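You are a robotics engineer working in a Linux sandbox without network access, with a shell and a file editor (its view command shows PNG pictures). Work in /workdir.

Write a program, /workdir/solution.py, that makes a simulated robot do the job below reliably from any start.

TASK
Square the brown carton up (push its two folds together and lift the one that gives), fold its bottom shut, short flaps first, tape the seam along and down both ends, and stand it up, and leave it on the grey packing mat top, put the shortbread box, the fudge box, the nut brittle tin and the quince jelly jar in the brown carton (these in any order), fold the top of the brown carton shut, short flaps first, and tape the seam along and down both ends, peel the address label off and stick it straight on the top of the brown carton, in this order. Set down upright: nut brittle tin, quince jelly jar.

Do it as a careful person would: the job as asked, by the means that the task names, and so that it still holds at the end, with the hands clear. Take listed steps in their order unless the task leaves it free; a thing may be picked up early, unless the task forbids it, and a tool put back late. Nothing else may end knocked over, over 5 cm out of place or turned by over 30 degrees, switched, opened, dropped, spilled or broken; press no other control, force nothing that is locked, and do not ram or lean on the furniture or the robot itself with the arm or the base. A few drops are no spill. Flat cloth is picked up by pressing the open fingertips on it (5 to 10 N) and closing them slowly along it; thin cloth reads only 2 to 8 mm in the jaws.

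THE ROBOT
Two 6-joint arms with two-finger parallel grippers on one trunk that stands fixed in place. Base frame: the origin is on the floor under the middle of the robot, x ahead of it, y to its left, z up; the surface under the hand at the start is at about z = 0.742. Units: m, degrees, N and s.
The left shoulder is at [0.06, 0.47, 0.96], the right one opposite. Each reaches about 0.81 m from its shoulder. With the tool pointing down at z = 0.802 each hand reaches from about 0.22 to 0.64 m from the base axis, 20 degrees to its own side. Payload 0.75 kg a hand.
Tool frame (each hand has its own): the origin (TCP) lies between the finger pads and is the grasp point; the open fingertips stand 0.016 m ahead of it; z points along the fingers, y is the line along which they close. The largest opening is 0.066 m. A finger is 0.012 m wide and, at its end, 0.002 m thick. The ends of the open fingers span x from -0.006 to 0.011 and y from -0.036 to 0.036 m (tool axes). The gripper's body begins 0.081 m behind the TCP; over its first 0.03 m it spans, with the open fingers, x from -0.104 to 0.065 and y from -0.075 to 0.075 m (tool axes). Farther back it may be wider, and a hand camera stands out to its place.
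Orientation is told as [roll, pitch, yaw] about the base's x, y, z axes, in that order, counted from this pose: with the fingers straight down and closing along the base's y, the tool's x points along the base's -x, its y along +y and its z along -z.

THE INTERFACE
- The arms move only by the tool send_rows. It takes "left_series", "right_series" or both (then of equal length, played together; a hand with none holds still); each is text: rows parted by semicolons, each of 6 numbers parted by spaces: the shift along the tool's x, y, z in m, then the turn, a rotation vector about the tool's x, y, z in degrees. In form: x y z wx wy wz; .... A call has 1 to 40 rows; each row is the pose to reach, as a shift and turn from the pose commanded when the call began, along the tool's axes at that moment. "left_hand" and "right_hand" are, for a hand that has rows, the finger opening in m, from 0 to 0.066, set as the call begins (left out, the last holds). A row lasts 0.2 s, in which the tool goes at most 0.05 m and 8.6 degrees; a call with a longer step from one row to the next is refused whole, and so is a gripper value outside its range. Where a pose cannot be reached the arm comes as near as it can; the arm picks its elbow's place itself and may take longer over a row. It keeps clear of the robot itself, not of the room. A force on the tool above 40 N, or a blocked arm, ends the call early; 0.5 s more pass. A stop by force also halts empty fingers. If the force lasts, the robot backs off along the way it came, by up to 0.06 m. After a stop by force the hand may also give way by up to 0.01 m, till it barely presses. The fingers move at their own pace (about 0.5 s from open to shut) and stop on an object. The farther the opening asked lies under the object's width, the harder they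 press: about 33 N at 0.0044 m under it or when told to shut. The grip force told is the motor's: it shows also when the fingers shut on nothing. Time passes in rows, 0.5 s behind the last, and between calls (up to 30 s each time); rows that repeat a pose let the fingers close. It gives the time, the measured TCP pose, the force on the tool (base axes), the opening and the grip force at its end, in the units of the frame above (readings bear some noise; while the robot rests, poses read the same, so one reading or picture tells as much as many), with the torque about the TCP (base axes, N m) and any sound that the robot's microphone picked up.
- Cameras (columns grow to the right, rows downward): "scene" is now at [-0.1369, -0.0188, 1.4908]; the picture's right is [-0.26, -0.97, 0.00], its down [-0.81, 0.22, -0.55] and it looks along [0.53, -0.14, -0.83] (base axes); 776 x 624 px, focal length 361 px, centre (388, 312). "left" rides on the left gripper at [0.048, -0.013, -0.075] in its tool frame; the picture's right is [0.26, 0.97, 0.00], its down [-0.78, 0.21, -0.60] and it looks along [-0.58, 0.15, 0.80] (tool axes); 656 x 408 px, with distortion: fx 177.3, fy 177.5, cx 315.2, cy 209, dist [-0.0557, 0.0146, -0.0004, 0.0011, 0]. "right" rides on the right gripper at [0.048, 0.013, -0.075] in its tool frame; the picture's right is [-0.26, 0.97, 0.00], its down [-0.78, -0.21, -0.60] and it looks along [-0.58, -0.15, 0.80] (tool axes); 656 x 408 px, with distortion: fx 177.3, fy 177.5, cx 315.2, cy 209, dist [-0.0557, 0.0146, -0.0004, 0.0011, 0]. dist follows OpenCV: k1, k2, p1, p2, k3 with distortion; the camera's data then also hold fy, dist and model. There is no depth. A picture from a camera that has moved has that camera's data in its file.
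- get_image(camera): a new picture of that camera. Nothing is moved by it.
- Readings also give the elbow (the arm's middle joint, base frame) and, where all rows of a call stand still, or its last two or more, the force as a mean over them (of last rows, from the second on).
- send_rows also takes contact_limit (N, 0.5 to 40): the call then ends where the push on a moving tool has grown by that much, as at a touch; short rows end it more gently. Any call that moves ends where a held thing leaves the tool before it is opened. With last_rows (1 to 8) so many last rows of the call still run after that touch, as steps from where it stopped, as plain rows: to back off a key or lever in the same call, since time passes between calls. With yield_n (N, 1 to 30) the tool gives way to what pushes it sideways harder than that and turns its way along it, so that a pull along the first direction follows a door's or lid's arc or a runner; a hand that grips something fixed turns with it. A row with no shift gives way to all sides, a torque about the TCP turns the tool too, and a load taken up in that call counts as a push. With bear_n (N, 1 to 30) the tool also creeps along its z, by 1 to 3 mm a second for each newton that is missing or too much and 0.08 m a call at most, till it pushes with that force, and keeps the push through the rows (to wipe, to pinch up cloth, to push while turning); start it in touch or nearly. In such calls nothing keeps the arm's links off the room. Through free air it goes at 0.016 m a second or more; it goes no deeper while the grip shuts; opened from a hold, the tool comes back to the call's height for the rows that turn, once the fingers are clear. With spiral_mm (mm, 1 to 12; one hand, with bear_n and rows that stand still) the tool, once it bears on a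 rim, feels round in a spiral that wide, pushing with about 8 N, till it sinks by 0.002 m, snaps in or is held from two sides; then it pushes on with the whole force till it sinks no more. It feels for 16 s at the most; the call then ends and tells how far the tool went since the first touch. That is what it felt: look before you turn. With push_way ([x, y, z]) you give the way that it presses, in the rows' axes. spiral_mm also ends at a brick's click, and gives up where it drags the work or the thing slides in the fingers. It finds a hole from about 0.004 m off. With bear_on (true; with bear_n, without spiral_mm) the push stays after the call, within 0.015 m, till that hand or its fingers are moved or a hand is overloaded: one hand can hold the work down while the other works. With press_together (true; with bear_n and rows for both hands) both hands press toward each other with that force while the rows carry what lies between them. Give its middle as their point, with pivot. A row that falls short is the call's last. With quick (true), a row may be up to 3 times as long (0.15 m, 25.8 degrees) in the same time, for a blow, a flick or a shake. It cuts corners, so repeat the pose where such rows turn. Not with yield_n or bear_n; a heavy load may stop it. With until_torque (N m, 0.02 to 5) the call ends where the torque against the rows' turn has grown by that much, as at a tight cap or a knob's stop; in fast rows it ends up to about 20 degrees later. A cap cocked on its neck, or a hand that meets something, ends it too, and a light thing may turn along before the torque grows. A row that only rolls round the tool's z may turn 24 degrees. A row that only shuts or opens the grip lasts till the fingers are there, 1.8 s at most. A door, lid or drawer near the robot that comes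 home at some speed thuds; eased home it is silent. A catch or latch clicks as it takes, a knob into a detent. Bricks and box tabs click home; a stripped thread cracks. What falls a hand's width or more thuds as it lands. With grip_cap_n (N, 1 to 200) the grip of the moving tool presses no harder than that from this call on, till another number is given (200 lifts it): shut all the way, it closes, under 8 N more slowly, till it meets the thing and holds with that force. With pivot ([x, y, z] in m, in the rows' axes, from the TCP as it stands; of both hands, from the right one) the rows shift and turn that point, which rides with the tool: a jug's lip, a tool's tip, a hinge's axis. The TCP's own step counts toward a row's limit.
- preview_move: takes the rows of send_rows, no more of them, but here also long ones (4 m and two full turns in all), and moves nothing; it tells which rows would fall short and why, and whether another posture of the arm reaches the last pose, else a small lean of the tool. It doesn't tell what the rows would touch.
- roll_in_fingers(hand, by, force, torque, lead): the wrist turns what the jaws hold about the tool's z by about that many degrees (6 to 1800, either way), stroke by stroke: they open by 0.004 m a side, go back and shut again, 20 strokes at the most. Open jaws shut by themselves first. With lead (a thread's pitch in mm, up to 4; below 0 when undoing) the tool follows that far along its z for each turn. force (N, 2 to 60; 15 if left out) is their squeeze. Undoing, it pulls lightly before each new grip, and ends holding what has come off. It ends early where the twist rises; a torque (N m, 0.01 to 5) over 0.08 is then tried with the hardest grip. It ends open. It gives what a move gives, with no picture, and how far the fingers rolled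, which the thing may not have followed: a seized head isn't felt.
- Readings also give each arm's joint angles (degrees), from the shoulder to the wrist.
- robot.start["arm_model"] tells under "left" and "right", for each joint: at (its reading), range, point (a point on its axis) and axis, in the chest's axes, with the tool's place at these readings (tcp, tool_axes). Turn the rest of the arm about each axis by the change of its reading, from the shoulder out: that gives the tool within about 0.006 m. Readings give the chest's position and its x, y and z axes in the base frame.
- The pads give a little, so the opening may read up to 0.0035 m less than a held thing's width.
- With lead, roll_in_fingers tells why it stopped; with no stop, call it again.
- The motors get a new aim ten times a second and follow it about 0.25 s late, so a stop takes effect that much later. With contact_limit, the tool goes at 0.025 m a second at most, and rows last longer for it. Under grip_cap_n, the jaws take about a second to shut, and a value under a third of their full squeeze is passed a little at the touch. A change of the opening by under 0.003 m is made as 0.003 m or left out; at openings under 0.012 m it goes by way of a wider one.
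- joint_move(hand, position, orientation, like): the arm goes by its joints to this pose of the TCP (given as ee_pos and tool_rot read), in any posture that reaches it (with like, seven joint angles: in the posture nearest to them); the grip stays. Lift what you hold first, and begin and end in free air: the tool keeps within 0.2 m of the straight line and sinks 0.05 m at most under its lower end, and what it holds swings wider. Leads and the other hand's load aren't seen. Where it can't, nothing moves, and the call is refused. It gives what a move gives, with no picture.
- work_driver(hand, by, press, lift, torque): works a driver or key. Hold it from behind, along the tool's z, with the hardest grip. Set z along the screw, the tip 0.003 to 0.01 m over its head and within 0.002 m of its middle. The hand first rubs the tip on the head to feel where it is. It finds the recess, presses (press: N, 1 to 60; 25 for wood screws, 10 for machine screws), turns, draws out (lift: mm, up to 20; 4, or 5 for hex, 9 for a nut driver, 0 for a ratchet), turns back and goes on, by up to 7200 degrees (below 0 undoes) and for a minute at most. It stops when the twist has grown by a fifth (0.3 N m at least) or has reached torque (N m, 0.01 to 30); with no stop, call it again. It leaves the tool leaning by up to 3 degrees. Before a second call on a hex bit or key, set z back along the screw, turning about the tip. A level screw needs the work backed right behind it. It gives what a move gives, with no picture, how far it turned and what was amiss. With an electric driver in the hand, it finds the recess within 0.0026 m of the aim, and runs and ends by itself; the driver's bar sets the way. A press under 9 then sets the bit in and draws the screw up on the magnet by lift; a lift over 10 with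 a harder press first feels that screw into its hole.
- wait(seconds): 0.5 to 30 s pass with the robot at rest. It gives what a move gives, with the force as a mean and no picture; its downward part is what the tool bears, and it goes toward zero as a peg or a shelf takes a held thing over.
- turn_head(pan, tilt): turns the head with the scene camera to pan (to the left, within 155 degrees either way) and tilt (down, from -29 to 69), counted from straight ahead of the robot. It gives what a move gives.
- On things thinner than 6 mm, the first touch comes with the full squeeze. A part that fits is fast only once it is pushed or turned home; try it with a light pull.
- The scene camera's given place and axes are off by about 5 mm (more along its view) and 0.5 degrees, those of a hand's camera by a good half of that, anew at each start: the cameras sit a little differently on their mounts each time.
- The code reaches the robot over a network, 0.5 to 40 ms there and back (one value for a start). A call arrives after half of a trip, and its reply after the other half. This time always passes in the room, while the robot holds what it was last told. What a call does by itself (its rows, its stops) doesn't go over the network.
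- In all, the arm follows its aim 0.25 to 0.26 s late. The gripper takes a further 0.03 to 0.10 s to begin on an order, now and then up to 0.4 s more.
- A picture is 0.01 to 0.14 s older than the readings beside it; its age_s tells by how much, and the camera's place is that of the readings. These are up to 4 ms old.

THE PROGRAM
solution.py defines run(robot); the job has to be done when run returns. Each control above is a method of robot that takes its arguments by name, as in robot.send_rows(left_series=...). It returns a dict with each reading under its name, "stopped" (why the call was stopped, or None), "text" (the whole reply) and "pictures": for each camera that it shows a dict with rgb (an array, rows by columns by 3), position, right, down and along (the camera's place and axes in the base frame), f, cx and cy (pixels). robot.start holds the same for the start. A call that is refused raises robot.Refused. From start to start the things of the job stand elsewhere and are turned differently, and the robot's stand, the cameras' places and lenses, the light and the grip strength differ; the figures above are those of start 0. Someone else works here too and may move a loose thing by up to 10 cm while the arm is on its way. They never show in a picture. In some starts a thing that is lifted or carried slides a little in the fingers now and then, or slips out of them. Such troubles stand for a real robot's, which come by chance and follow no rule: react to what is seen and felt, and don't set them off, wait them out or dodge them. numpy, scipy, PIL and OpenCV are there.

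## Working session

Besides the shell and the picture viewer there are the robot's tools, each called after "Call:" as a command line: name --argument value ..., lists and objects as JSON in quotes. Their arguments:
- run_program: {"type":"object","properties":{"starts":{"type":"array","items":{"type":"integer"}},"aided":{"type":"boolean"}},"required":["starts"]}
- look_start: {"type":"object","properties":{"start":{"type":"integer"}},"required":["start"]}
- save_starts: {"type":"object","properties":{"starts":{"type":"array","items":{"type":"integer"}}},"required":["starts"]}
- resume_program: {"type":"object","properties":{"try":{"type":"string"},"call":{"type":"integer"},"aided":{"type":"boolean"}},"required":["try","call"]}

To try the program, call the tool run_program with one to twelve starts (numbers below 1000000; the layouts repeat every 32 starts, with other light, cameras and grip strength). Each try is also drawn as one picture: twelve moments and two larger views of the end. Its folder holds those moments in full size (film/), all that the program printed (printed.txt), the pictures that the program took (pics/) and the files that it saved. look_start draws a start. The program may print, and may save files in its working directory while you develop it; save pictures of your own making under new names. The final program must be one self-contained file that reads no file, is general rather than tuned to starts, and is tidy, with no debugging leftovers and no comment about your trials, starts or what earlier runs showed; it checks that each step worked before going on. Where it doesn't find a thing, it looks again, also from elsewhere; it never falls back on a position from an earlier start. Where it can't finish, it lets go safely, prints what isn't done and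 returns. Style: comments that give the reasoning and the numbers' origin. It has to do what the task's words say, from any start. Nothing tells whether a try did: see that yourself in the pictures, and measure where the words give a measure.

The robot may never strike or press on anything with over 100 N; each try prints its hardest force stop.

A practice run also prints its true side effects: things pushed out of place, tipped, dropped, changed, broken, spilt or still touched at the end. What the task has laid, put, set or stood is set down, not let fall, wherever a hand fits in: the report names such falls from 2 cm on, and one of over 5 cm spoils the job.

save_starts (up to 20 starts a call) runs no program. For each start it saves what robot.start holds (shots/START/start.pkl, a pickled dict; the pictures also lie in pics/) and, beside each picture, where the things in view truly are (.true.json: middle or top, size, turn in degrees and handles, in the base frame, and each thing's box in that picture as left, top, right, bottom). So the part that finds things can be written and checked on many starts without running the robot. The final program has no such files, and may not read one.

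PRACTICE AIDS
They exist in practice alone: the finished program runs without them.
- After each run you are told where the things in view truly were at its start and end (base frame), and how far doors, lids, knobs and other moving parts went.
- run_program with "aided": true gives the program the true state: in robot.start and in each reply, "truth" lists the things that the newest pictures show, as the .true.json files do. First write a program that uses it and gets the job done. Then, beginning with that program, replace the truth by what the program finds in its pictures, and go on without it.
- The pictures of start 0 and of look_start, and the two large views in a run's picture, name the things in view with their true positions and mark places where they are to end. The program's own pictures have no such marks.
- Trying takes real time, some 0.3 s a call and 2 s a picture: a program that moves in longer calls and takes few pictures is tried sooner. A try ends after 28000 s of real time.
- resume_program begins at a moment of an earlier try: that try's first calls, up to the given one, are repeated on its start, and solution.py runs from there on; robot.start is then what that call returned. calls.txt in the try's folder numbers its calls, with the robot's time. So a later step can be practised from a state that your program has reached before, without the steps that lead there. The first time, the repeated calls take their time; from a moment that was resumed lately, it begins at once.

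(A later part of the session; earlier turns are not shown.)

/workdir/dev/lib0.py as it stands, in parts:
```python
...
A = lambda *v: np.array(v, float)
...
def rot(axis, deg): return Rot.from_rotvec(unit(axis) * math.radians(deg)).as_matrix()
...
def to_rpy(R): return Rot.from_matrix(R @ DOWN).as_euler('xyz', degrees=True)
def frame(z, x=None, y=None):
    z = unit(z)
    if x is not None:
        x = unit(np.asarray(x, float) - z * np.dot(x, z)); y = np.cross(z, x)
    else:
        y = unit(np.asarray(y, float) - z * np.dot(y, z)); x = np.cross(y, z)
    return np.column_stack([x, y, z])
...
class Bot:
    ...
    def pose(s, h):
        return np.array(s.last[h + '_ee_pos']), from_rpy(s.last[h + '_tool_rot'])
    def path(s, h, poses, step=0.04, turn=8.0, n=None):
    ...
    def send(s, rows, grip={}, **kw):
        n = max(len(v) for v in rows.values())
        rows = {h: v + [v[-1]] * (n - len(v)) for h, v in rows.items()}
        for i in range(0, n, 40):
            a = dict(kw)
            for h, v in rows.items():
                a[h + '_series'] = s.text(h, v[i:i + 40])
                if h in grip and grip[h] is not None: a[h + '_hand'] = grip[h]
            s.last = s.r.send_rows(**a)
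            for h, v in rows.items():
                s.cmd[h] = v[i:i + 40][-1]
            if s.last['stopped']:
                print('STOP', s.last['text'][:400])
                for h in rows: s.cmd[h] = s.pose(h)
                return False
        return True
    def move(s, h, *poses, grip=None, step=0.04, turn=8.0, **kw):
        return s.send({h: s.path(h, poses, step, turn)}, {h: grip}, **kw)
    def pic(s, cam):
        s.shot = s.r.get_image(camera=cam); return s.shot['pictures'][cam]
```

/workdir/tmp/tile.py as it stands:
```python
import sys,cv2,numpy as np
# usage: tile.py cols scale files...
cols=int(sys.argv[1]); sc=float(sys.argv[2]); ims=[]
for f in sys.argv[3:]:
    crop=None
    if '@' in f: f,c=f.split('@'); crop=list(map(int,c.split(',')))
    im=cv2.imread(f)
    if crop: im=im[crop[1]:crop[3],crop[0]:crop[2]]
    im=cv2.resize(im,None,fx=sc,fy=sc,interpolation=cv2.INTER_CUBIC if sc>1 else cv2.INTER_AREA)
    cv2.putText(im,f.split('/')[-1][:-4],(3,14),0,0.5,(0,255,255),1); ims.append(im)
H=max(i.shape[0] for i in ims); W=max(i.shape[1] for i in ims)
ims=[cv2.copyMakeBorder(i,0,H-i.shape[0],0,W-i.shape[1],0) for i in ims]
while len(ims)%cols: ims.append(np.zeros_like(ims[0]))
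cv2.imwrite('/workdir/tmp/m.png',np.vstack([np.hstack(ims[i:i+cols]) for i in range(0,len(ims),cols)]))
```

View /workdir/runs/005_start14/film.png

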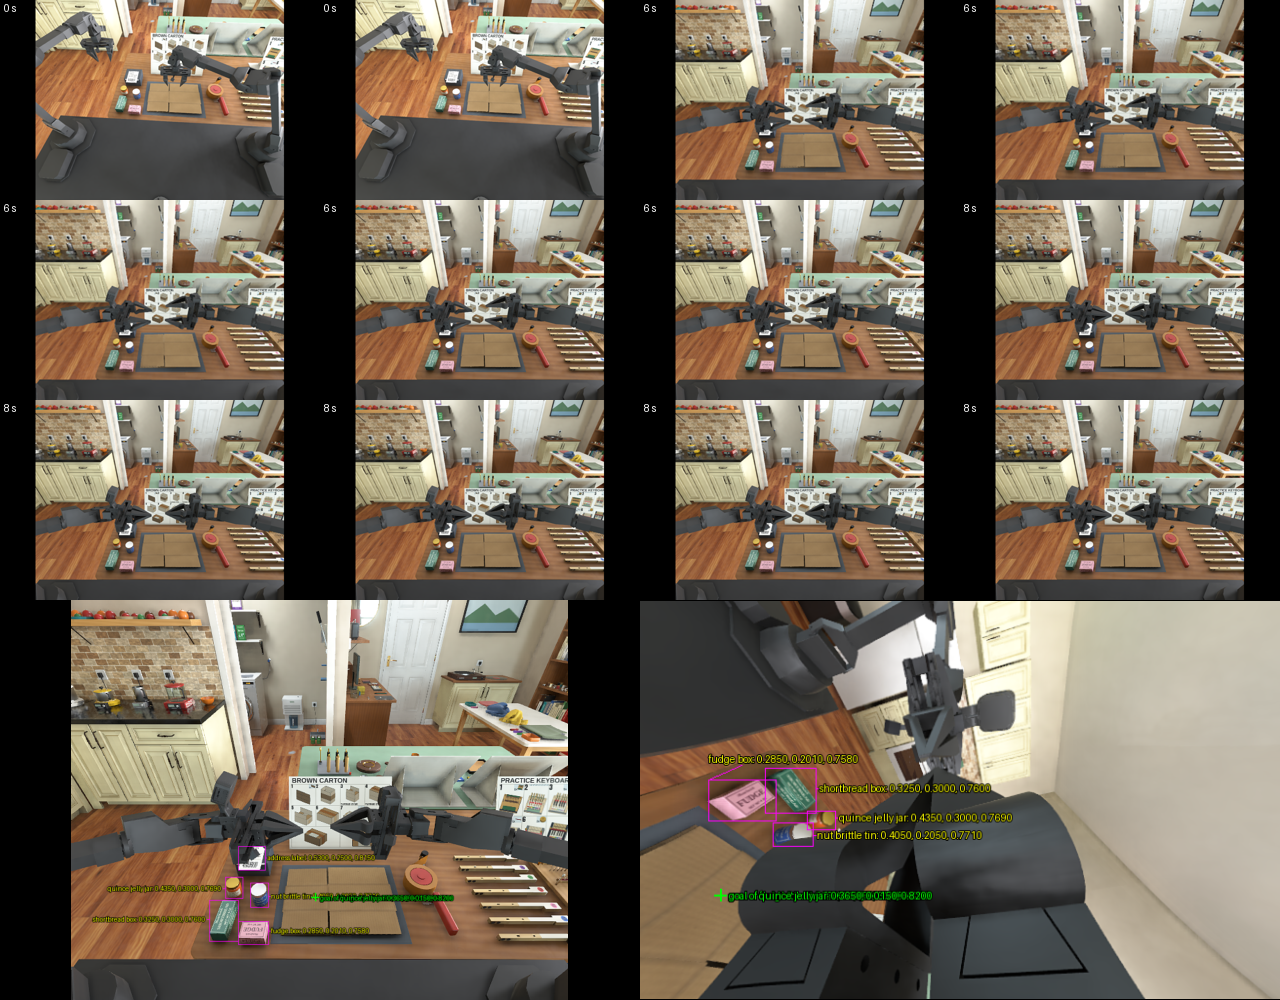

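View /workdir/tmp/m.png

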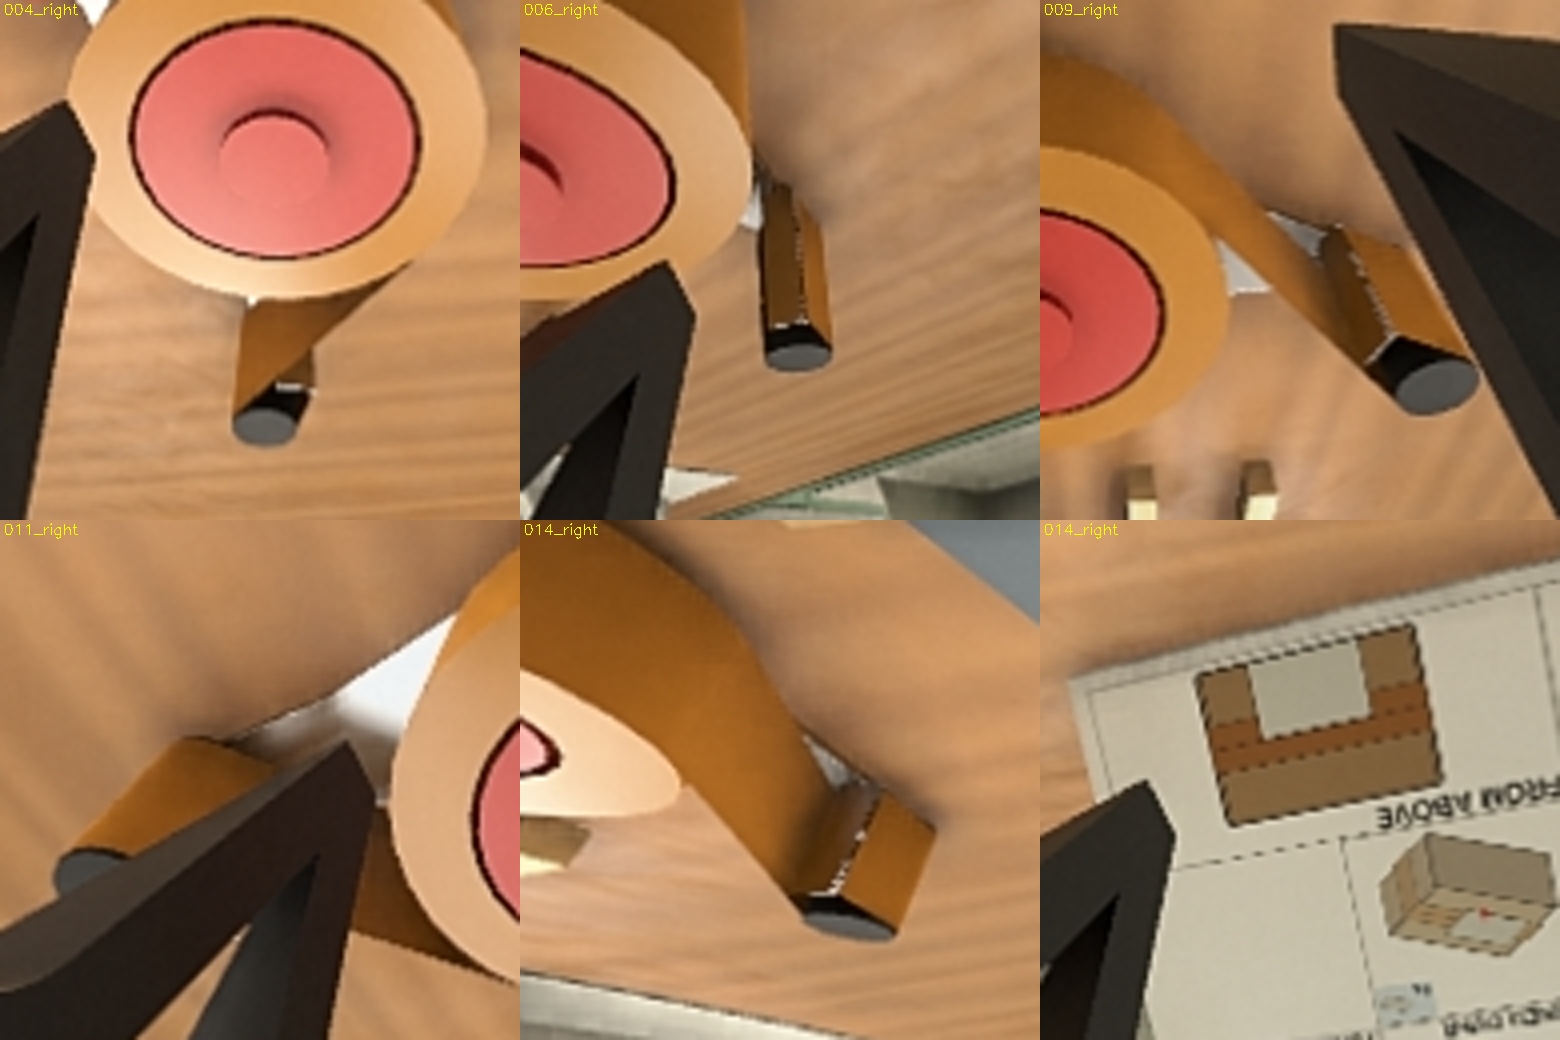

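```bash
cd /workdir; P=runs/005_start14/pics; python3 tmp/tile.py 1 3 $P/004_scene.png@170,250,600,420 $P/008_scene.png@170,250,600,420; cat $P/008_scene.json
```

```text
{"position": [-0.116, 0.0001, 1.5219], "right": [0.0005, -1.0, 0.0], "down": [-0.5734, -0.0003, -0.8193], "along": [0.8193, 0.0004, -0.5734], "f": 401.8, "cx": 388.0, "cy": 312.0, "age_s": 0.04}
```

View /workdir/tmp/m.png

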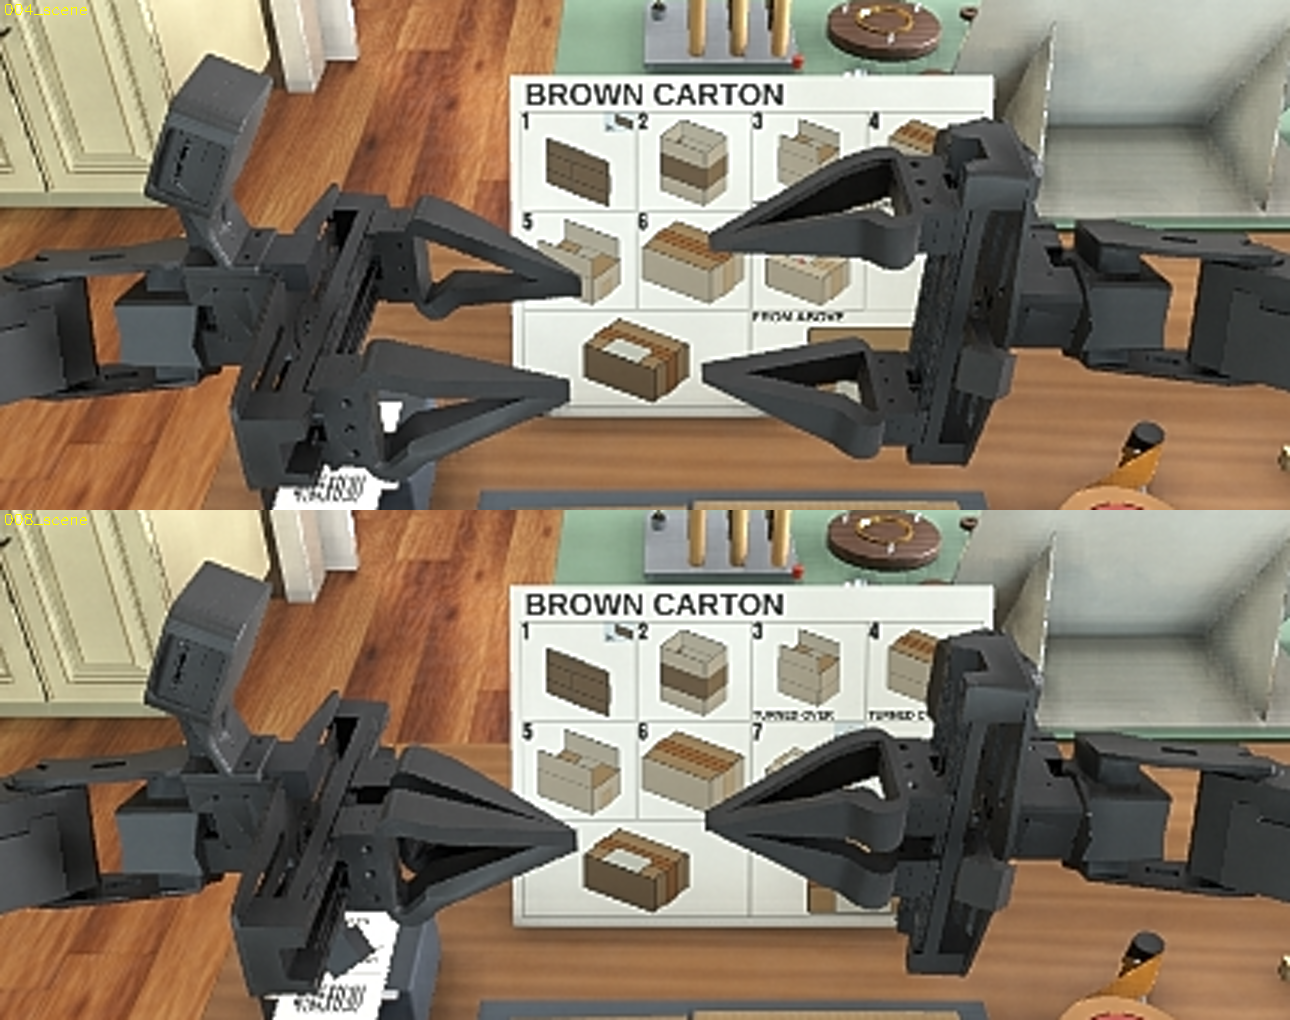

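```bash
cd /workdir; cat >> dev/lib0.py <<'E'
    def snap(s, name, cam='scene'):
        p = s.pic(cam); cv2.imwrite(name + '.png', p['rgb'][:, :, ::-1]); return p
    def truth(s, rep=None):
        t = (rep or s.last).get('truth') or []
        if isinstance(t, dict): t = t.get('things', t)
        return {x['name']: x for x in t}
    def show(s, tag='', rep=None):
        t = s.truth(rep); o = []
        for n, x in t.items():
            if 'now' in x and 'carton' in n: o.append(''.join(w[0] for w in n.split()[2:]).replace('f', 'f').upper()[:2] + ('' if 'back' not in n else 'k') + '=%.0f' % x['now'])
        for n in ('brown carton inside', 'brown carton', 'red tape gun'):
            if n in t: x = t[n]; o.append('%s%s y%.0f t%s' % (n[-4:], x.get('centre', x.get('top')), x['yaw'], x.get('tilt')))
        L = s.last
        print(tag, 't=%.0f' % L['time_s'], ' '.join(o), '| ' + ' '.join('%s e%s F%s' % (h[0], np.round((s.pose(h)[0] - s.cmd[h][0]) * 1000).astype(int), np.round(L[h + '_wrist_force']).astype(int)) for h in ('left', 'right')))
def tilted(az, tilt, roll=0):
    z = A(math.cos(math.radians(az)) * math.sin(math.radians(tilt)), math.sin(math.radians(az)) * math.sin(math.radians(tilt)), -math.cos(math.radians(tilt)))
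    return frame(z, y=A(-math.sin(math.radians(az)), math.cos(math.radians(az)), 0)) @ rot([0, 0, 1], roll)
def tip(p, R, off=(0.002, 0, 0.016)): return (np.asarray(p, float) - R @ A(*off), R)
E
cat > dev/e3.py <<'E'
def run(robot):
    b = Bot(robot)
    robot.turn_head(pan=-5, tilt=50)
    X, yL = 0.41, 0.125; yR = yL - 0.37; yp = yL - 0.22
    RL = tilted(-90, 25); RR = tilted(90, 35)
    b.send({'right': b.path('right', [([0.38, -0.28, 0.95], RR), tip([X, yR - 0.015, 0.78], RR)]), 'left': b.path('left', [([0.4, 0.16, 0.95], RL), tip([X, yL + 0.015, 0.78], RL)])}, {'left': 0.05, 'right': 0.05})
    b.snap('a0'); b.show('pre')
    b.send({'right': b.path('right', [tip([X, yR - 0.015, 0.745], RR)], step=0.01), 'left': b.path('left', [tip([X, yL + 0.015, 0.745], RL)], step=0.01)}); b.show('down')
    b.send({'right': b.path('right', [tip([X, yR - 0.015, 0.738], RR)], step=0.01), 'left': b.path('left', [tip([X, yL + 0.015, 0.738], RL)], step=0.01)}); b.show('down')
    b.send({'right': b.path('right', [tip([X, yR - 0.002, 0.74], RR)], step=0.005), 'left': b.path('left', [tip([X, yL + 0.002, 0.738], RL)], step=0.005)}); b.show('touch')
    for th in (0, 4, 8, 15, 25, 40, 55, 70, 85, 95):
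        t = math.radians(th)
        b.move('right', tip([X, yp - 0.15 * math.cos(t) + 0.010, 0.742 + 0.15 * math.sin(t) - 0.01 * math.sin(t)], RR), step=0.008); b.show('th%d' % th)
        if th in (15, 55, 95): b.snap('a%d' % th)
    b.move('right', tip([X, yp - 0.03, 0.88], RR), step=0.008); b.show('rel')
    b.move('right', tip([X, yp - 0.15, 0.92], RR), step=0.02); b.show('rel')
    b.last = robot.wait(seconds=5); b.show('wait'); b.snap('a99')
    print(b.truth(b.shot))
E
cat dev/lib0.py dev/e3.py > solution.py
```

```text
(no output)
```

Call:
run_program --starts '[14]' --aided true

```text
start 14: the program ran to its end; ended at 30 s after 23 calls; force stops 0; side effects: parcel left is still touched; parcel brittle is still touched; picture: runs/006_start14/film.png
truly, at the start (base frame, m): brown carton middle [0.41, 0.015, 0.743], turned -90.0 degrees; grey packing mat top top [0.41, -0.06, 0.741], turned -90.0 degrees; shortbread box middle [0.325, 0.3, 0.76], turned -2.0 degrees; brown carton inside top [0.365, 0.015, 0.82], turned -90.0 degrees; fudge box middle [0.285, 0.201, 0.758], turned 89.0 degrees; nut brittle tin middle [0.405, 0.205, 0.771], turned -90.0 degrees; quince jelly jar middle [0.435, 0.3, 0.769], turned -90.0 degrees; address label middle [0.53, 0.25, 0.815], turned -90.0 degrees; brown carton front bottom flap middle [0.321, 0.015, 0.743], turned to 0.0 degrees (shut 90.0, open 0.0); brown carton back bottom flap middle [0.321, -0.135, 0.752], turned to 0.0 degrees (shut 90.0, open 0.0); brown carton left bottom flap middle [0.325, 0.05, 0.75], turned to 0.0 degrees (shut 90.0, open 0.0); brown carton back wall middle [0.41, -0.135, 0.752], turned to 178.0 degrees (shut 90.0, open 0.0); brown carton left wall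 middle [0.41, 0.05, 0.75], turned to 2.0 degrees (shut 90.0, open 0.0); brown carton front top flap middle [0.499, 0.015, 0.743], turned to 0.0 degrees (shut 90.0, open 0.0); brown carton left top flap middle [0.495, 0.05, 0.75], turned to 0.0 degrees (shut 90.0, open 0.0); brown carton back top flap middle [0.499, -0.135, 0.752], turned to 0.0 degrees (shut 90.0, open 0.0)
truly, at the end (base frame, m): brown carton middle [0.412, 0.016, 0.743], turned -90.0 degrees; grey packing mat top top [0.41, -0.06, 0.741], turned -90.0 degrees; shortbread box middle [0.325, 0.3, 0.76], turned -2.0 degrees; brown carton inside top [0.367, 0.016, 0.82], turned -90.0 degrees; fudge box middle [0.285, 0.201, 0.758], turned 89.0 degrees; nut brittle tin middle [0.412, 0.194, 0.771], turned -89.0 degrees; quince jelly jar middle [0.435, 0.3, 0.769], turned -90.0 degrees; address label middle [0.53, 0.25, 0.815], turned -90.0 degrees; brown carton left wall middle [0.412, 0.051, 0.75], turned to 2.0 degrees (shut 90.0, open 0.0); brown carton left top flap middle [0.497, 0.051, 0.75], turned to 0.0 degrees (shut 90.0, open 0.0); brown carton left bottom flap middle [0.327, 0.051, 0.75], turned to 0.0 degrees (shut 90.0, open 0.0); brown carton front top flap middle [0.501, 0.016, 0.743], turned to 0.0 degrees (shut 90.0, open 0.0); brown carton front bottom flap middle [0.323, 0.016, 0.743], turned to 0.1 degrees (shut 90.0, open 0.0); label feeder middle [0.556, 0.25, 0.777], turned -90.0 degrees; red tape gun middle [0.434, -0.357, 0.769], turned 0.0 degrees; brown carton right wall middle [0.412, -0.169, 0.746], turned to 2.0 degrees (shut 90.0, open 0.0)
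truly, parts that move: brown carton front bottom flap turns from 90 (shut) to 0 (open) degrees: 0 at the start, 0 to 0.1 on the way, 0.1 at the end; brown carton back bottom flap turns from 90 (shut) to 0 (open) degrees: 0 at the start, 0 to 0 on the way, 0 at the end; brown carton left bottom flap turns from 90 (shut) to 0 (open) degrees: 0 at the start, 0 to 0 on the way, 0 at the end; brown carton back wall turns from 90 (shut) to 0 (open) degrees: 178 at the start, 178 to 178 on the way, 178 at the end; brown carton left wall turns from 90 (shut) to 0 (open) degrees: 2 at the start, 2 to 2 on the way, 2 at the end; brown carton front top flap turns from 90 (shut) to 0 (open) degrees: 0 at the start, 0 to 0 on the way, 0 at the end; brown carton left top flap turns from 90 (shut) to 0 (open) degrees: 0 at the start, 0 to 0 on the way, 0 at the end; brown carton back top flap turns from 90 (shut) to 0 (open) degrees: 0 at the start, 0 to 0 on the way, 0 at the end
.367, 0.016, 0.82], 'size': [0.208, 0.138], 'yaw': -90.0}, 'fudge box': {'name': 'fudge box', 'centre': [0.285, 0.201, 0.758], 'size': [0.075, 0.05, 0.036], 'yaw': 89.0, 'tilt': 0, 'foot_top_z': [0.74, 0.776]}, 'nut brittle tin': {'name': 'nut brittle tin', 'centre': [0.412, 0.194, 0.771], 'size': [0.051, 0.051, 0.062], 'yaw': -89.0, 'tilt': 0, 'foot_top_z': [0.74, 0.802]}, 'quince jelly jar': {'name': 'quince jelly jar', 'centre': [0.435, 0.3, 0.769], 'size': [0.048, 0.048, 0.058], 'yaw': -90.0, 'tilt': 0, 'foot_top_z': [0.74, 0.798]}, 'address label': {'name': 'address label', 'centre': [0.53, 0.25, 0.815], 'size': [0.076, 0.114, 0.0], 'yaw': -90.0, 'tilt': 0, 'foot_top_z': [0.814, 0.816]}, 'brown carton left wall': {'name': 'brown carton left wall', 'centre': [0.412, 0.051, 0.75], 'moves': 'turns', 'axis':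 [-1.0, 0.0, 0.0], 'pivot': [0.412, -0.024, 0.751], 'now': 2.0, 'shut_open': [90.0, 0.0]}, 'brown carton left top flap': {'name': 'brown carton left top flap', 'centre': [0.497, 0.051, 0.75], 'handles': [[0.527, 0.051, 0.75]], 'moves': 'turns', 'axis': [0.0, 1.0, -0.03], 'pivot': [0.459, 0.051, 0.75], 'now': 0.0, 'shut_open': [90.0, 0.0]}, 'brown carton left bottom flap': {'name': 'brown carton left bottom flap', 'centre': [0.327, 0.051, 0.75], 'handles': [[0.297, 0.027, 0.751]], 'moves': 'turns', 'axis': [0.0, -1.0, 0.03], 'pivot': [0.365, 0.051, 0.75], 'now': 0.0, 'shut_open': [90.0, 0.0]}, 'brown carton front top flap': {'name': 'brown carton front top flap', 'centre': [0.501, 0.016, 0.743], 'handles': [[0.53, 0.016, 0.743]], 'moves': 'turns', 'axis': [0.0, -1.0, 0.0], 'pivot': [0.463, 0.016, 0.743], 'now': 0.0, 'shut_open': [90.0, 0.0]}, 'brown carton front bottom flap': {'name': 'brown carton front bottom flap', 'centre': [0.323, 0.016, 0.743], 'handles': [[0.293, 0.052, 0.743]], 'moves': 'turns', 'axis': [0.0, 1.0, 0.0], 'pivot': [0.361, 0.016, 0.743], 'now': 0.1, 'shut_open': [90.0, 0.0]}, 'label feeder': {'name': 'label feeder', 'centre': [0.556, 0.25, 0.777], 'size': [0.12, 0.118, 0.075], 'yaw': -90.0, 'tilt': 0, 'foot_top_z': [0.74, 0.815]}, 'red tape gun': {'name': 'red tape gun', 'centre': [0.434, -0.357, 0.769], 'size': [0.307, 0.125, 0.058], 'yaw': 0.0, 'tilt': 0, 'foot_top_z': [0.74, 0.798], 'handles': [[0.341, -0.375, 0.769]]}, 'brown carton back wall': {'name': 'brown carton back wall', 'centre': [0.412, -0.134, 0.752], 'moves': 'turns', 'axis': [-1.0, 0.0, 0.0], 'pivot': [0.412, -0.244, 0.75], 'now': 178.0, 'shut_open': [90.0, 0.0]}}
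```

```bash
cd /workdir; R=runs/006_start14; head -16 $R/printed.txt | cut -c1-220; python3 tmp/tile.py 2 2 $R/a0.png@150,150,550,420 $R/a15.png@150,150,550,420
```

```text
pre t=5 LW=2 BWk=178 LT=0 LB=0 BBk=0 BTk=0 FT=0 side[0.365, 0.015, 0.82] y-90 tNone rton[0.41, 0.015, 0.743] y-90 t0  gun[0.429, -0.363, 0.769] y5 t0 | l e[3 4 7] F[0 0 2] r e[-4  3  5] F[-4 -1  1]
down t=6 LW=2 BWk=178 LT=0 LB=0 BBk=0 BTk=0 FT=0 side[0.365, 0.015, 0.82] y-90 tNone rton[0.41, 0.015, 0.743] y-90 t0  gun[0.429, -0.359, 0.772] y4 t9 | l e[2 4 3] F[-3  2  2] r e[-2  9 10] F[-8 -2 13]
down t=7 LW=2 BWk=178 LT=0 LB=0 BTk=0 BBk=0 FT=0 side[0.365, 0.015, 0.82] y-90 tNone rton[0.41, 0.015, 0.743] y-90 t0  gun[0.431, -0.358, 0.773] y3 t9 | l e[3 2 8] F[-5  5 10] r e[ 2 10 16] F[-10  -3  24]
touch t=8 LW=2 LT=0 BWk=178 LB=0 FT=0 BTk=0 BBk=0 side[0.366, 0.018, 0.82] y-90 tNone rton[0.41, 0.018, 0.744] y-90 t0  gun[0.433, -0.354, 0.777] y2 t14 | l e[8 9 8] F[-9 11 15] r e[ 4  2 13] F[-10  -8  23]
th0 t=9 LW=2 LT=0 BWk=178 LB=0 FT=0 BTk=0 BBk=0 side[0.367, 0.019, 0.82] y-89 tNone rton[0.412, 0.019, 0.743] y-89 t0  gun[0.435, -0.352, 0.772] y0 t9 | l e[8 9 8] F[-8 11 15] r e[  9 -10  12] F[ -9 -12  20]
th4 t=10 LW=2 LT=0 BWk=178 LB=0 FT=0 BTk=0 BBk=0 side[0.367, 0.019, 0.82] y-89 tNone rton[0.412, 0.019, 0.743] y-89 t0  gun[0.434, -0.352, 0.772] y0 t9 | l e[9 9 8] F[-7 10 15] r e[  9 -10   2] F[ 1 -6  5]
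th8 t=11 LW=2 LT=0 BWk=178 LB=0 BTk=0 FT=0 BBk=0 side[0.367, 0.018, 0.82] y-90 tNone rton[0.411, 0.019, 0.743] y-90 t0  gun[0.434, -0.357, 0.769] y0 t0 | l e[9 8 8] F[-7 10 14] r e[ 4 -6 -4] F[ 3 -2 -3]
th15 t=12 LW=2 BWk=178 LT=0 LB=0 BBk=0 BTk=0 FT=0 side[0.367, 0.018, 0.82] y-90 tNone rton[0.411, 0.018, 0.743] y-90 t0  gun[0.434, -0.357, 0.769] y0 t0 | l e[10  7  8] F[-4  7 14] r e[-2  2 -5] F[ 4  2 -3]
th25 t=13 LW=2 BWk=178 LT=0 LB=0 BBk=0 FT=0 BTk=0 side[0.367, 0.017, 0.82] y-90 tNone rton[0.411, 0.017, 0.743] y-90 t0  gun[0.434, -0.357, 0.769] y0 t0 | l e[10  7  8] F[-5  7 13] r e[-4  0 -7] F[ 0  0 -4]
th40 t=15 LW=2 BWk=178 LT=0 LB=0 BBk=0 FT=0 BTk=0 FB=0 side[0.367, 0.017, 0.82] y-90 tNone rton[0.412, 0.017, 0.743] y-90 t0 | l e[10  7  8] F[-4  7 13] r e[-4 -1 -8] F[ 0  1 -4]
th55 t=16 LW=2 LT=0 BWk=178 LB=0 FT=0 BBk=0 BTk=0 FB=0 side[0.367, 0.017, 0.82] y-90 tNone rton[0.412, 0.017, 0.743] y-90 t0 | l e[10  6  8] F[-4  6 13] r e[-3 -2 -8] F[ 0  0 -4]
th70 t=18 LW=2 LT=0 LB=0 BWk=178 FT=0 FB=0 BBk=0 BTk=0 side[0.367, 0.017, 0.82] y-90 tNone rton[0.412, 0.017, 0.743] y-90 t0 | l e[10  6  8] F[-4  6 13] r e[-2 -2 -3] F[-2 -2 -2]
th85 t=19 LW=2 LT=0 LB=0 FT=0 BWk=178 FB=0 BBk=0 BTk=0 side[0.367, 0.017, 0.82] y-90 tNone rton[0.412, 0.017, 0.743] y-90 t0 | l e[10  6  8] F[-3  6 12] r e[-2 -2  3] F[-4 -3  0]
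th95 t=21 LW=2 LT=0 LB=0 FT=0 FB=0 BWk=178 BBk=0 side[0.367, 0.017, 0.82] y-90 tNone rton[0.412, 0.017, 0.743] y-90 t0 | l e[10  6  8] F[-4  6 12] r e[-3 -2  2] F[-4 -2  1]
rel t=23 LW=2 LT=0 LB=0 BWk=178 FT=0 FB=0 BBk=0 BTk=0 side[0.367, 0.016, 0.82] y-90 tNone rton[0.412, 0.016, 0.743] y-90 t0 | l e[10  6  8] F[-2  5 12] r e[ 0  2 -6] F[ 6  4 -2]
rel t=24 LW=2 LT=0 LB=0 FT=0 FB=0 BWk=178 side[0.367, 0.016, 0.82] y-90 tNone rton[0.412, 0.016, 0.743] y-90 t0  gun[0.434, -0.357, 0.769] y0 t0 | l e[10  6  8] F[-3  6 12] r e[ 2  2 -4] F[ 6  2 -2]
```

View /workdir/tmp/m.png

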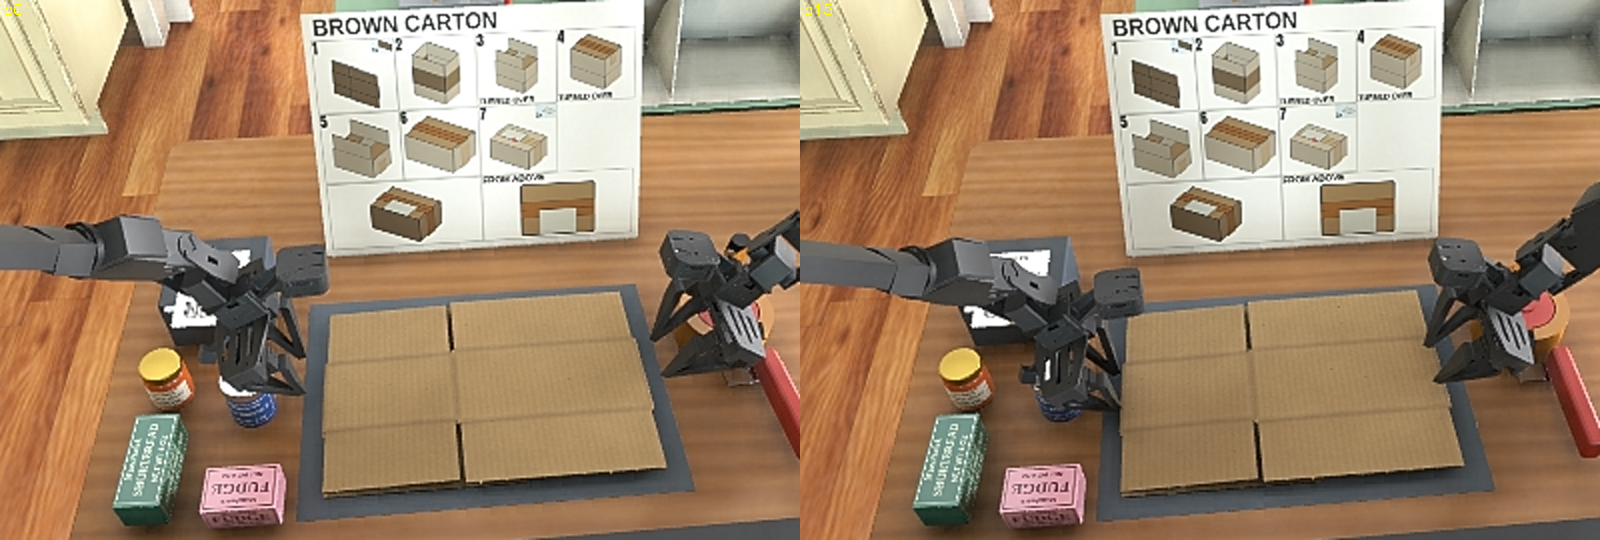

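```bash
cd /workdir; cat >> dev/lib0.py <<'E'
_log = open('log.txt', 'w', buffering=1)
_print = print
def print(*a): _print(*a, file=_log)
E
python3 - <<'E'
s=open('/workdir/dev/lib0.py').read()
s=s.replace("""o.append(''.join(w[0] for w in n.split()[2:]).replace('f', 'f').upper()[:2] + ('' if 'back' not in n else 'k') + '=%.0f' % x['now'])""","""o.append(n.split()[2][0].upper() + n.split()[3][0] + '%.0f' % x['now'])""")
s=s.replace("        for n in ('brown carton inside', 'brown carton', 'red tape gun'):","        o = sorted((v for v in o if v[2:] not in ('0', '-0')), key=lambda v: v[1] + v[0])\n        for n in ('brown carton', 'red tape gun'):")
open('/workdir/dev/lib0.py','w').write(s)
E
cat > dev/e3.py <<'E'
def run(robot):
    b = Bot(robot)
    robot.turn_head(pan=-5, tilt=50)
    X, yL = 0.41, 0.125; yR = yL - 0.37; yp = yL - 0.22
    RL = tilted(-90, 6); RR = tilted(90, 10)
    b.send({'right': b.path('right', [([0.38, -0.28, 0.95], RR), tip([X, yR - 0.012, 0.78], RR)]), 'left': b.path('left', [([0.4, 0.16, 0.95], RL), tip([X, yL + 0.012, 0.78], RL)])}, {'left': 0.06, 'right': 0.05})
    b.show('pre')
    b.send({'right': b.path('right', [tip([X, yR - 0.012, 0.735], RR)], step=0.01), 'left': b.path('left', [tip([X, yL + 0.012, 0.735], RL)], step=0.01)}); b.show('down')
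    b.send({'right': b.path('right', [tip([X, yR + 0.005, 0.737], RR)], step=0.005), 'left': b.path('left', [tip([X, yL - 0.005, 0.735], RL)], step=0.005)}); b.show('touch')
    for th in (0, 4, 8, 15, 25, 40, 55, 70, 85, 95):
        t = math.radians(th)
        if th > 20: RR = tilted(90, min(45, th * 0.6))
        b.move('right', tip([X, yp - 0.15 * math.cos(t) + 0.018 * math.cos(t), 0.742 + 0.135 * math.sin(t)], RR), step=0.008); b.show('th%d' % th)
        if th in (15, 95): b.snap('a%d' % th)
    b.move('right', tip([X, yp - 0.03, 0.88], RR), step=0.008); b.show('rel')
    b.move('right', tip([X, yp - 0.15, 0.92], RR), step=0.02); b.show('rel')
    b.last = robot.wait(seconds=5); b.show('wait'); b.snap('a99')
E
cat dev/lib0.py dev/e3.py > solution.py
```

```text
(no output)
```

Call:
run_program --starts '[14]' --aided true

```text
start 14: the program ran to its end; ended at 35 s after 20 calls; force stops 0; side effects: parcel label feed is still touched; picture: runs/007_start14/film.png
truly, at the start (base frame, m): brown carton middle [0.41, 0.015, 0.743], turned -90.0 degrees; grey packing mat top top [0.41, -0.06, 0.741], turned -90.0 degrees; shortbread box middle [0.325, 0.3, 0.76], turned -2.0 degrees; brown carton inside top [0.365, 0.015, 0.82], turned -90.0 degrees; fudge box middle [0.285, 0.201, 0.758], turned 89.0 degrees; nut brittle tin middle [0.405, 0.205, 0.771], turned -90.0 degrees; quince jelly jar middle [0.435, 0.3, 0.769], turned -90.0 degrees; address label middle [0.53, 0.25, 0.815], turned -90.0 degrees; brown carton front bottom flap middle [0.321, 0.015, 0.743], turned to 0.0 degrees (shut 90.0, open 0.0); brown carton back bottom flap middle [0.321, -0.135, 0.752], turned to 0.0 degrees (shut 90.0, open 0.0); brown carton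 left bottom flap middle [0.325, 0.05, 0.75], turned to 0.0 degrees (shut 90.0, open 0.0); brown carton back wall middle [0.41, -0.135, 0.752], turned to 178.0 degrees (shut 90.0, open 0.0); brown carton left wall middle [0.41, 0.05, 0.75], turned to 2.0 degrees (shut 90.0, open 0.0); brown carton front top flap middle [0.499, 0.015, 0.743], turned to 0.0 degrees (shut 90.0, open 0.0); brown carton left top flap middle [0.495, 0.05, 0.75], turned to 0.0 degrees (shut 90.0, open 0.0); brown carton back top flap middle [0.499, -0.135, 0.752], turned to 0.0 degrees (shut 90.0, open 0.0)
truly, at the end (base frame, m): brown carton middle [0.427, 0.062, 0.743], turned -94.0 degrees; grey packing mat top top [0.41, -0.06, 0.741], turned -90.0 degrees; shortbread box middle [0.325, 0.3, 0.76], turned -2.0 degrees; brown carton inside top [0.382, 0.065, 0.82], turned -94.0 degrees; fudge box middle [0.28, 0.217, 0.758], turned 100.0 degrees; nut brittle tin middle [0.419, 0.23, 0.771], turned -93.0 degrees; quince jelly jar middle [0.435, 0.3, 0.769], turned -90.0 degrees; address label middle [0.53, 0.25, 0.816], turned -90.0 degrees; brown carton left wall middle [0.429, 0.097, 0.75], turned to 2.0 degrees (shut 90.0, open 0.0); brown carton left top flap middle [0.514, 0.092, 0.75], turned to 0.2 degrees (shut 90.0, open 0.0); brown carton left bottom flap middle [0.344, 0.103, 0.75], turned to 0.1 degrees (shut 90.0, open 0.0); label feeder middle [0.556, 0.25, 0.777], turned -90.0 degrees; brown carton front top flap middle [0.516, 0.056, 0.743], turned to -0.1 degrees (shut 90.0, open 0.0); brown carton front bottom flap middle [0.338, 0.068, 0.743], turned to 0.2 degrees (shut 90.0, open 0.0); red tape gun middle [0.429, -0.363, 0.769], turned 5.0 degrees; brown carton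 right wall middle [0.415, -0.123, 0.746], turned to 2.0 degrees (shut 90.0, open 0.0)
truly, parts that move: brown carton front bottom flap turns from 90 (shut) to 0 (open) degrees: 0 at the start, 0 to 0.2 on the way, 0.2 at the end; brown carton back bottom flap turns from 90 (shut) to 0 (open) degrees: 0 at the start, 0 to 0 on the way, 0 at the end; brown carton left bottom flap turns from 90 (shut) to 0 (open) degrees: 0 at the start, 0 to 0.1 on the way, 0.1 at the end; brown carton back wall turns from 90 (shut) to 0 (open) degrees: 178 at the start, 178 to 178 on the way, 178 at the end; brown carton left wall turns from 90 (shut) to 0 (open) degrees: 2 at the start, 2 to 2 on the way, 2 at the end; brown carton front top flap turns from 90 (shut) to 0 (open) degrees: 0 at the start, -0.1 to 0.1 on the way, -0.1 at the end; brown carton left top flap turns from 90 (shut) to 0 (open) degrees: 0 at the start, 0 to 0.2 on the way, 0.2 at the end; brown carton back top flap turns from 90 (shut) to 0 (open) degrees: 0 at the start, 0 to 0 on the way, 0 at the end
```

```bash
cd /workdir; R=$(ls -d runs/*|tail -1); cut -c1-200 $R/log.txt | sed 's/gun.*|/|/'
```

```text
pre t=5 Bw178 Lw2 rton[0.41, 0.015, 0.743] y-90 t0  | l e[4 5 7] F[0 0 2] r e[-4  2  4] F[-4 -2  1]
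down t=6 Bw178 Lw2 rton[0.41, 0.015, 0.743] y-90 t0  | l e[5 3 8] F[-4  5 10] r e[-1  3  8] F[-8 -6 14]
touch t=8 Bw178 Lw2 rton[0.41, 0.017, 0.743] y-90 t0  | l e[ 9 17  7] F[-16  19  21] r e[  1 -12   6] F[-16 -15  22]
th0 t=9 Bw178 Lw2 rton[0.411, 0.019, 0.743] y-89 t0  | l e[ 8 17  8] F[-16  20  23] r e[  6 -22   2] F[ -6 -14   6]
th4 t=10 Bw178 Lw2 rton[0.411, 0.019, 0.743] y-90 t0  | l e[ 8 17  8] F[-17  20  23] r e[  4 -22  -8] F[  0 -10  -3]
th8 t=10 Bw178 Lw2 rton[0.41, 0.019, 0.745] y-90 t1  | l e[ 8 17  8] F[-16  20  22] r e[  2 -23 -11] F[  0 -11  -5]
th15 t=12 Bw178 Lw2 rton[0.411, 0.019, 0.75] y-89 t3  | l e[ 8 17  8] F[-16  21  23] r e[  4 -25 -12] F[  0 -10  -4]
th25 t=13 Bw178 Lw2 rton[0.413, 0.021, 0.757] y-88 t7  | l e[ 8 18  7] F[-15  21  24] r e[ 12 -28  -9] F[  6 -12  -2]
th40 t=14 Bw178 Lw2 rton[0.415, 0.024, 0.766] y-87 t12  | l e[ 8 19  7] F[-16  21  24] r e[ 19 -39  -9] F[  5 -19   2]
STOP time_s: 16.0
left_ee_pos: [0.4178, 0.1369, 0.7588]
left_tool_rot: [-0.5, -4.5, -88.1]
left_wrist_force: [-3.0, 2.6, 6.5]
left_torque: [0.09, -0.32, 0.17]
left_opening: 0.0593
left_finger_force: 0.1
left_joint angles: [41.5, 41.7, 0.0, 86.7, 4.7, 49.0, -49.6]
left_elbow: [0.243, 0.308, 1.144]
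right_ee_pos: [0.4436, -0.2383, 0.8584]
right_tool_rot: [-3.0, -29.7, 89.0]
right_wrist_force: [1.2, -0.3, 
th55 t=16 Bw178 Lw2 rton[0.42, 0.024, 0.773] y-85 t16  | l e[ 8 17  8] F[-3  3  6] r e[0 0 0] F[1 0 1]
STOP time_s: 19.3
left_ee_pos: [0.432, 0.1595, 0.7584]
left_tool_rot: [-0.4, -3.3, -88.8]
left_wrist_force: [-1.5, 1.3, 0.0]
left_torque: [-0.12, -0.11, 0.04]
left_opening: 0.06
left_finger_force: 0.0
left_joint angles: [38.7, 41.6, 0.0, 86.9, 3.5, 49.7, -52.4]
left_elbow: [0.2501, 0.318, 1.145]
right_ee_pos: [0.4527, -0.2123, 0.8793]
right_tool_rot: [-3.6, -39.8, 86.6]
right_wrist_force: [1.4, -1.0, -
th70 t=19 Bw178 Lw2 rton[0.434, 0.048, 0.78] y-85 t20 | l e[22 40  7] F[-2  1  0] r e[0 0 0] F[ 1 -1  0]
STOP time_s: 22.6
left_ee_pos: [0.441, 0.1792, 0.757]
left_tool_rot: [-0.5, -1.5, -89.7]
left_wrist_force: [-3.4, 2.4, 1.4]
left_torque: [-0.2, -0.45, 0.12]
left_opening: 0.0598
left_finger_force: 0.1
left_joint angles: [36.7, 41.6, 0.0, 87.1, 1.9, 50.8, -54.2]
left_elbow: [0.255, 0.324, 1.1449]
right_ee_pos: [0.4568, -0.1864, 0.8902]
right_tool_rot: [-4.3, -42.5, 87.0]
right_wrist_force: [1.4, -0.6, 0
th85 t=23 Bw178 Lw2 rton[0.442, 0.07, 0.782] y-86 t22 | l e[31 60  6] F[-3  2  1] r e[0 0 0] F[ 1 -1  0]
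STOP time_s: 25.4
left_ee_pos: [0.4409, 0.1852, 0.757]
left_tool_rot: [-0.9, -0.4, -88.2]
left_wrist_force: [-4.3, 3.8, 3.6]
left_torque: [-0.17, -0.47, 0.14]
left_opening: 0.0595
left_finger_force: 0.0
left_joint angles: [36.4, 41.6, 0.0, 87.2, 1.1, 51.7, -52.5]
left_elbow: [0.2559, 0.325, 1.145]
right_ee_pos: [0.4651, -0.1806, 0.8912]
right_tool_rot: [-4.6, -42.9, 85.9]
right_wrist_force: [3.6, 0.8, 
th95 t=25 Bw178 Lw2 rton[0.444, 0.077, 0.783] y-85 t22 | l e[31 66  6] F[-4  4  4] r e[0 0 0] F[ 4  1 -2]
rel t=28 Bw178 Lw2 rton[0.438, 0.081, 0.783] y-88 t22 | l e[31 69  6] F[-7  7  5] r e[ 34 -40  -1] F[  6 -16   5]
rel t=30 Lw2 rton[0.427, 0.062, 0.743] y-94 t0  | l e[31 67  6] F[-2  2  2] r e[-1  0 -3] F[ 6  2 -2]
wait t=35 Lw2 rton[0.427, 0.062, 0.743] y-94 t0  | l e[31 67  6] F[-3  3  2] r e[-2  0 -2] F[ 4  2 -2]
```

```bash
cd /workdir; sed -i "s/o.append(n.split()\[2\]\[0\].upper() + n.split()\[3\]\[0\] + '%.0f' % x\['now'\])/o.append(n.split()[2][0].upper() + n.split()[3][0] + ('%.1f' if abs(x['now'] - 2) < 1 else '%.0f') % x['now'])/; s/print('STOP', s.last\['text'\]\[:400\])/print('STOP', s.last['stopped'])/; s/for n in ('brown carton', 'red tape gun'):/for n in SHOW:/" dev/lib0.py; cat >> dev/lib0.py <<'E'
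SHOW = ['brown carton']
def settle(b, goals, n=2, grip={}):
    for i in range(n):
        b.send({h: b.path(h, [(b.cmd[h][0] + p - b.pose(h)[0], R)]) for h, (p, R) in goals.items()}, grip)
E
cat > dev/e3.py <<'E'
def run(robot):
    b = Bot(robot)
    robot.turn_head(pan=-5, tilt=50)
    X, yL = 0.41, 0.125; yR = yL - 0.37; yp = yL - 0.22
    RL = tilted(-90, 29, 180); RR = tilted(90, 29, 180); O = (0.008, 0, 0.016)
    b.last = robot.joint_move(hand='left', position=[0.38, 0.12, 0.9], orientation=list(to_rpy(RL))); b.cmd['left'] = b.pose('left')
    b.last = robot.joint_move(hand='right', position=[0.38, -0.24, 0.9], orientation=list(to_rpy(RR))); b.cmd['right'] = b.pose('right')
    print(b.last['left_joint angles'], b.last['right_joint angles'])
    XL = X - 0.0
    b.send({'right': b.path('right', [tip([X, yR - 0.008, 0.78], RR, O)]), 'left': b.path('left', [tip([XL, yL + 0.008, 0.78], RL, O)])}, {'left': 0.06, 'right': 0.05})
    b.show('pre')
    for zr in (0.750, 0.747, 0.753):
        g = {'right': tip([X, yR - 0.008, zr], RR, O), 'left': tip([XL, yL + 0.008, 0.746], RL, O)}
        b.send({h: b.path(h, [g[h]], step=0.01) for h in g}); settle(b, g); b.show('down')
        print([(b.pose(h)[0] + b.pose(h)[1] @ A(*O)) for h in g])
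        for k in range(4):
            b.send({h: b.path(h, [(b.cmd[h][0] + A(0, d * 0.014, 0), None)], step=0.005) for h, d in (('left', -0.8), ('right', 1))}); b.show('push')
            print([(b.pose(h)[0] + b.pose(h)[1] @ A(*O)) for h in g])
        if zr == 0.75: b.snap('a1'); b.snap('a2', 'left'); b.snap('a3', 'right')
        if b.truth().get('brown carton left wall', {'now': 2})['now'] > 3: break
E
cat dev/lib0.py dev/e3.py > solution.py
```

```text
(no output)
```

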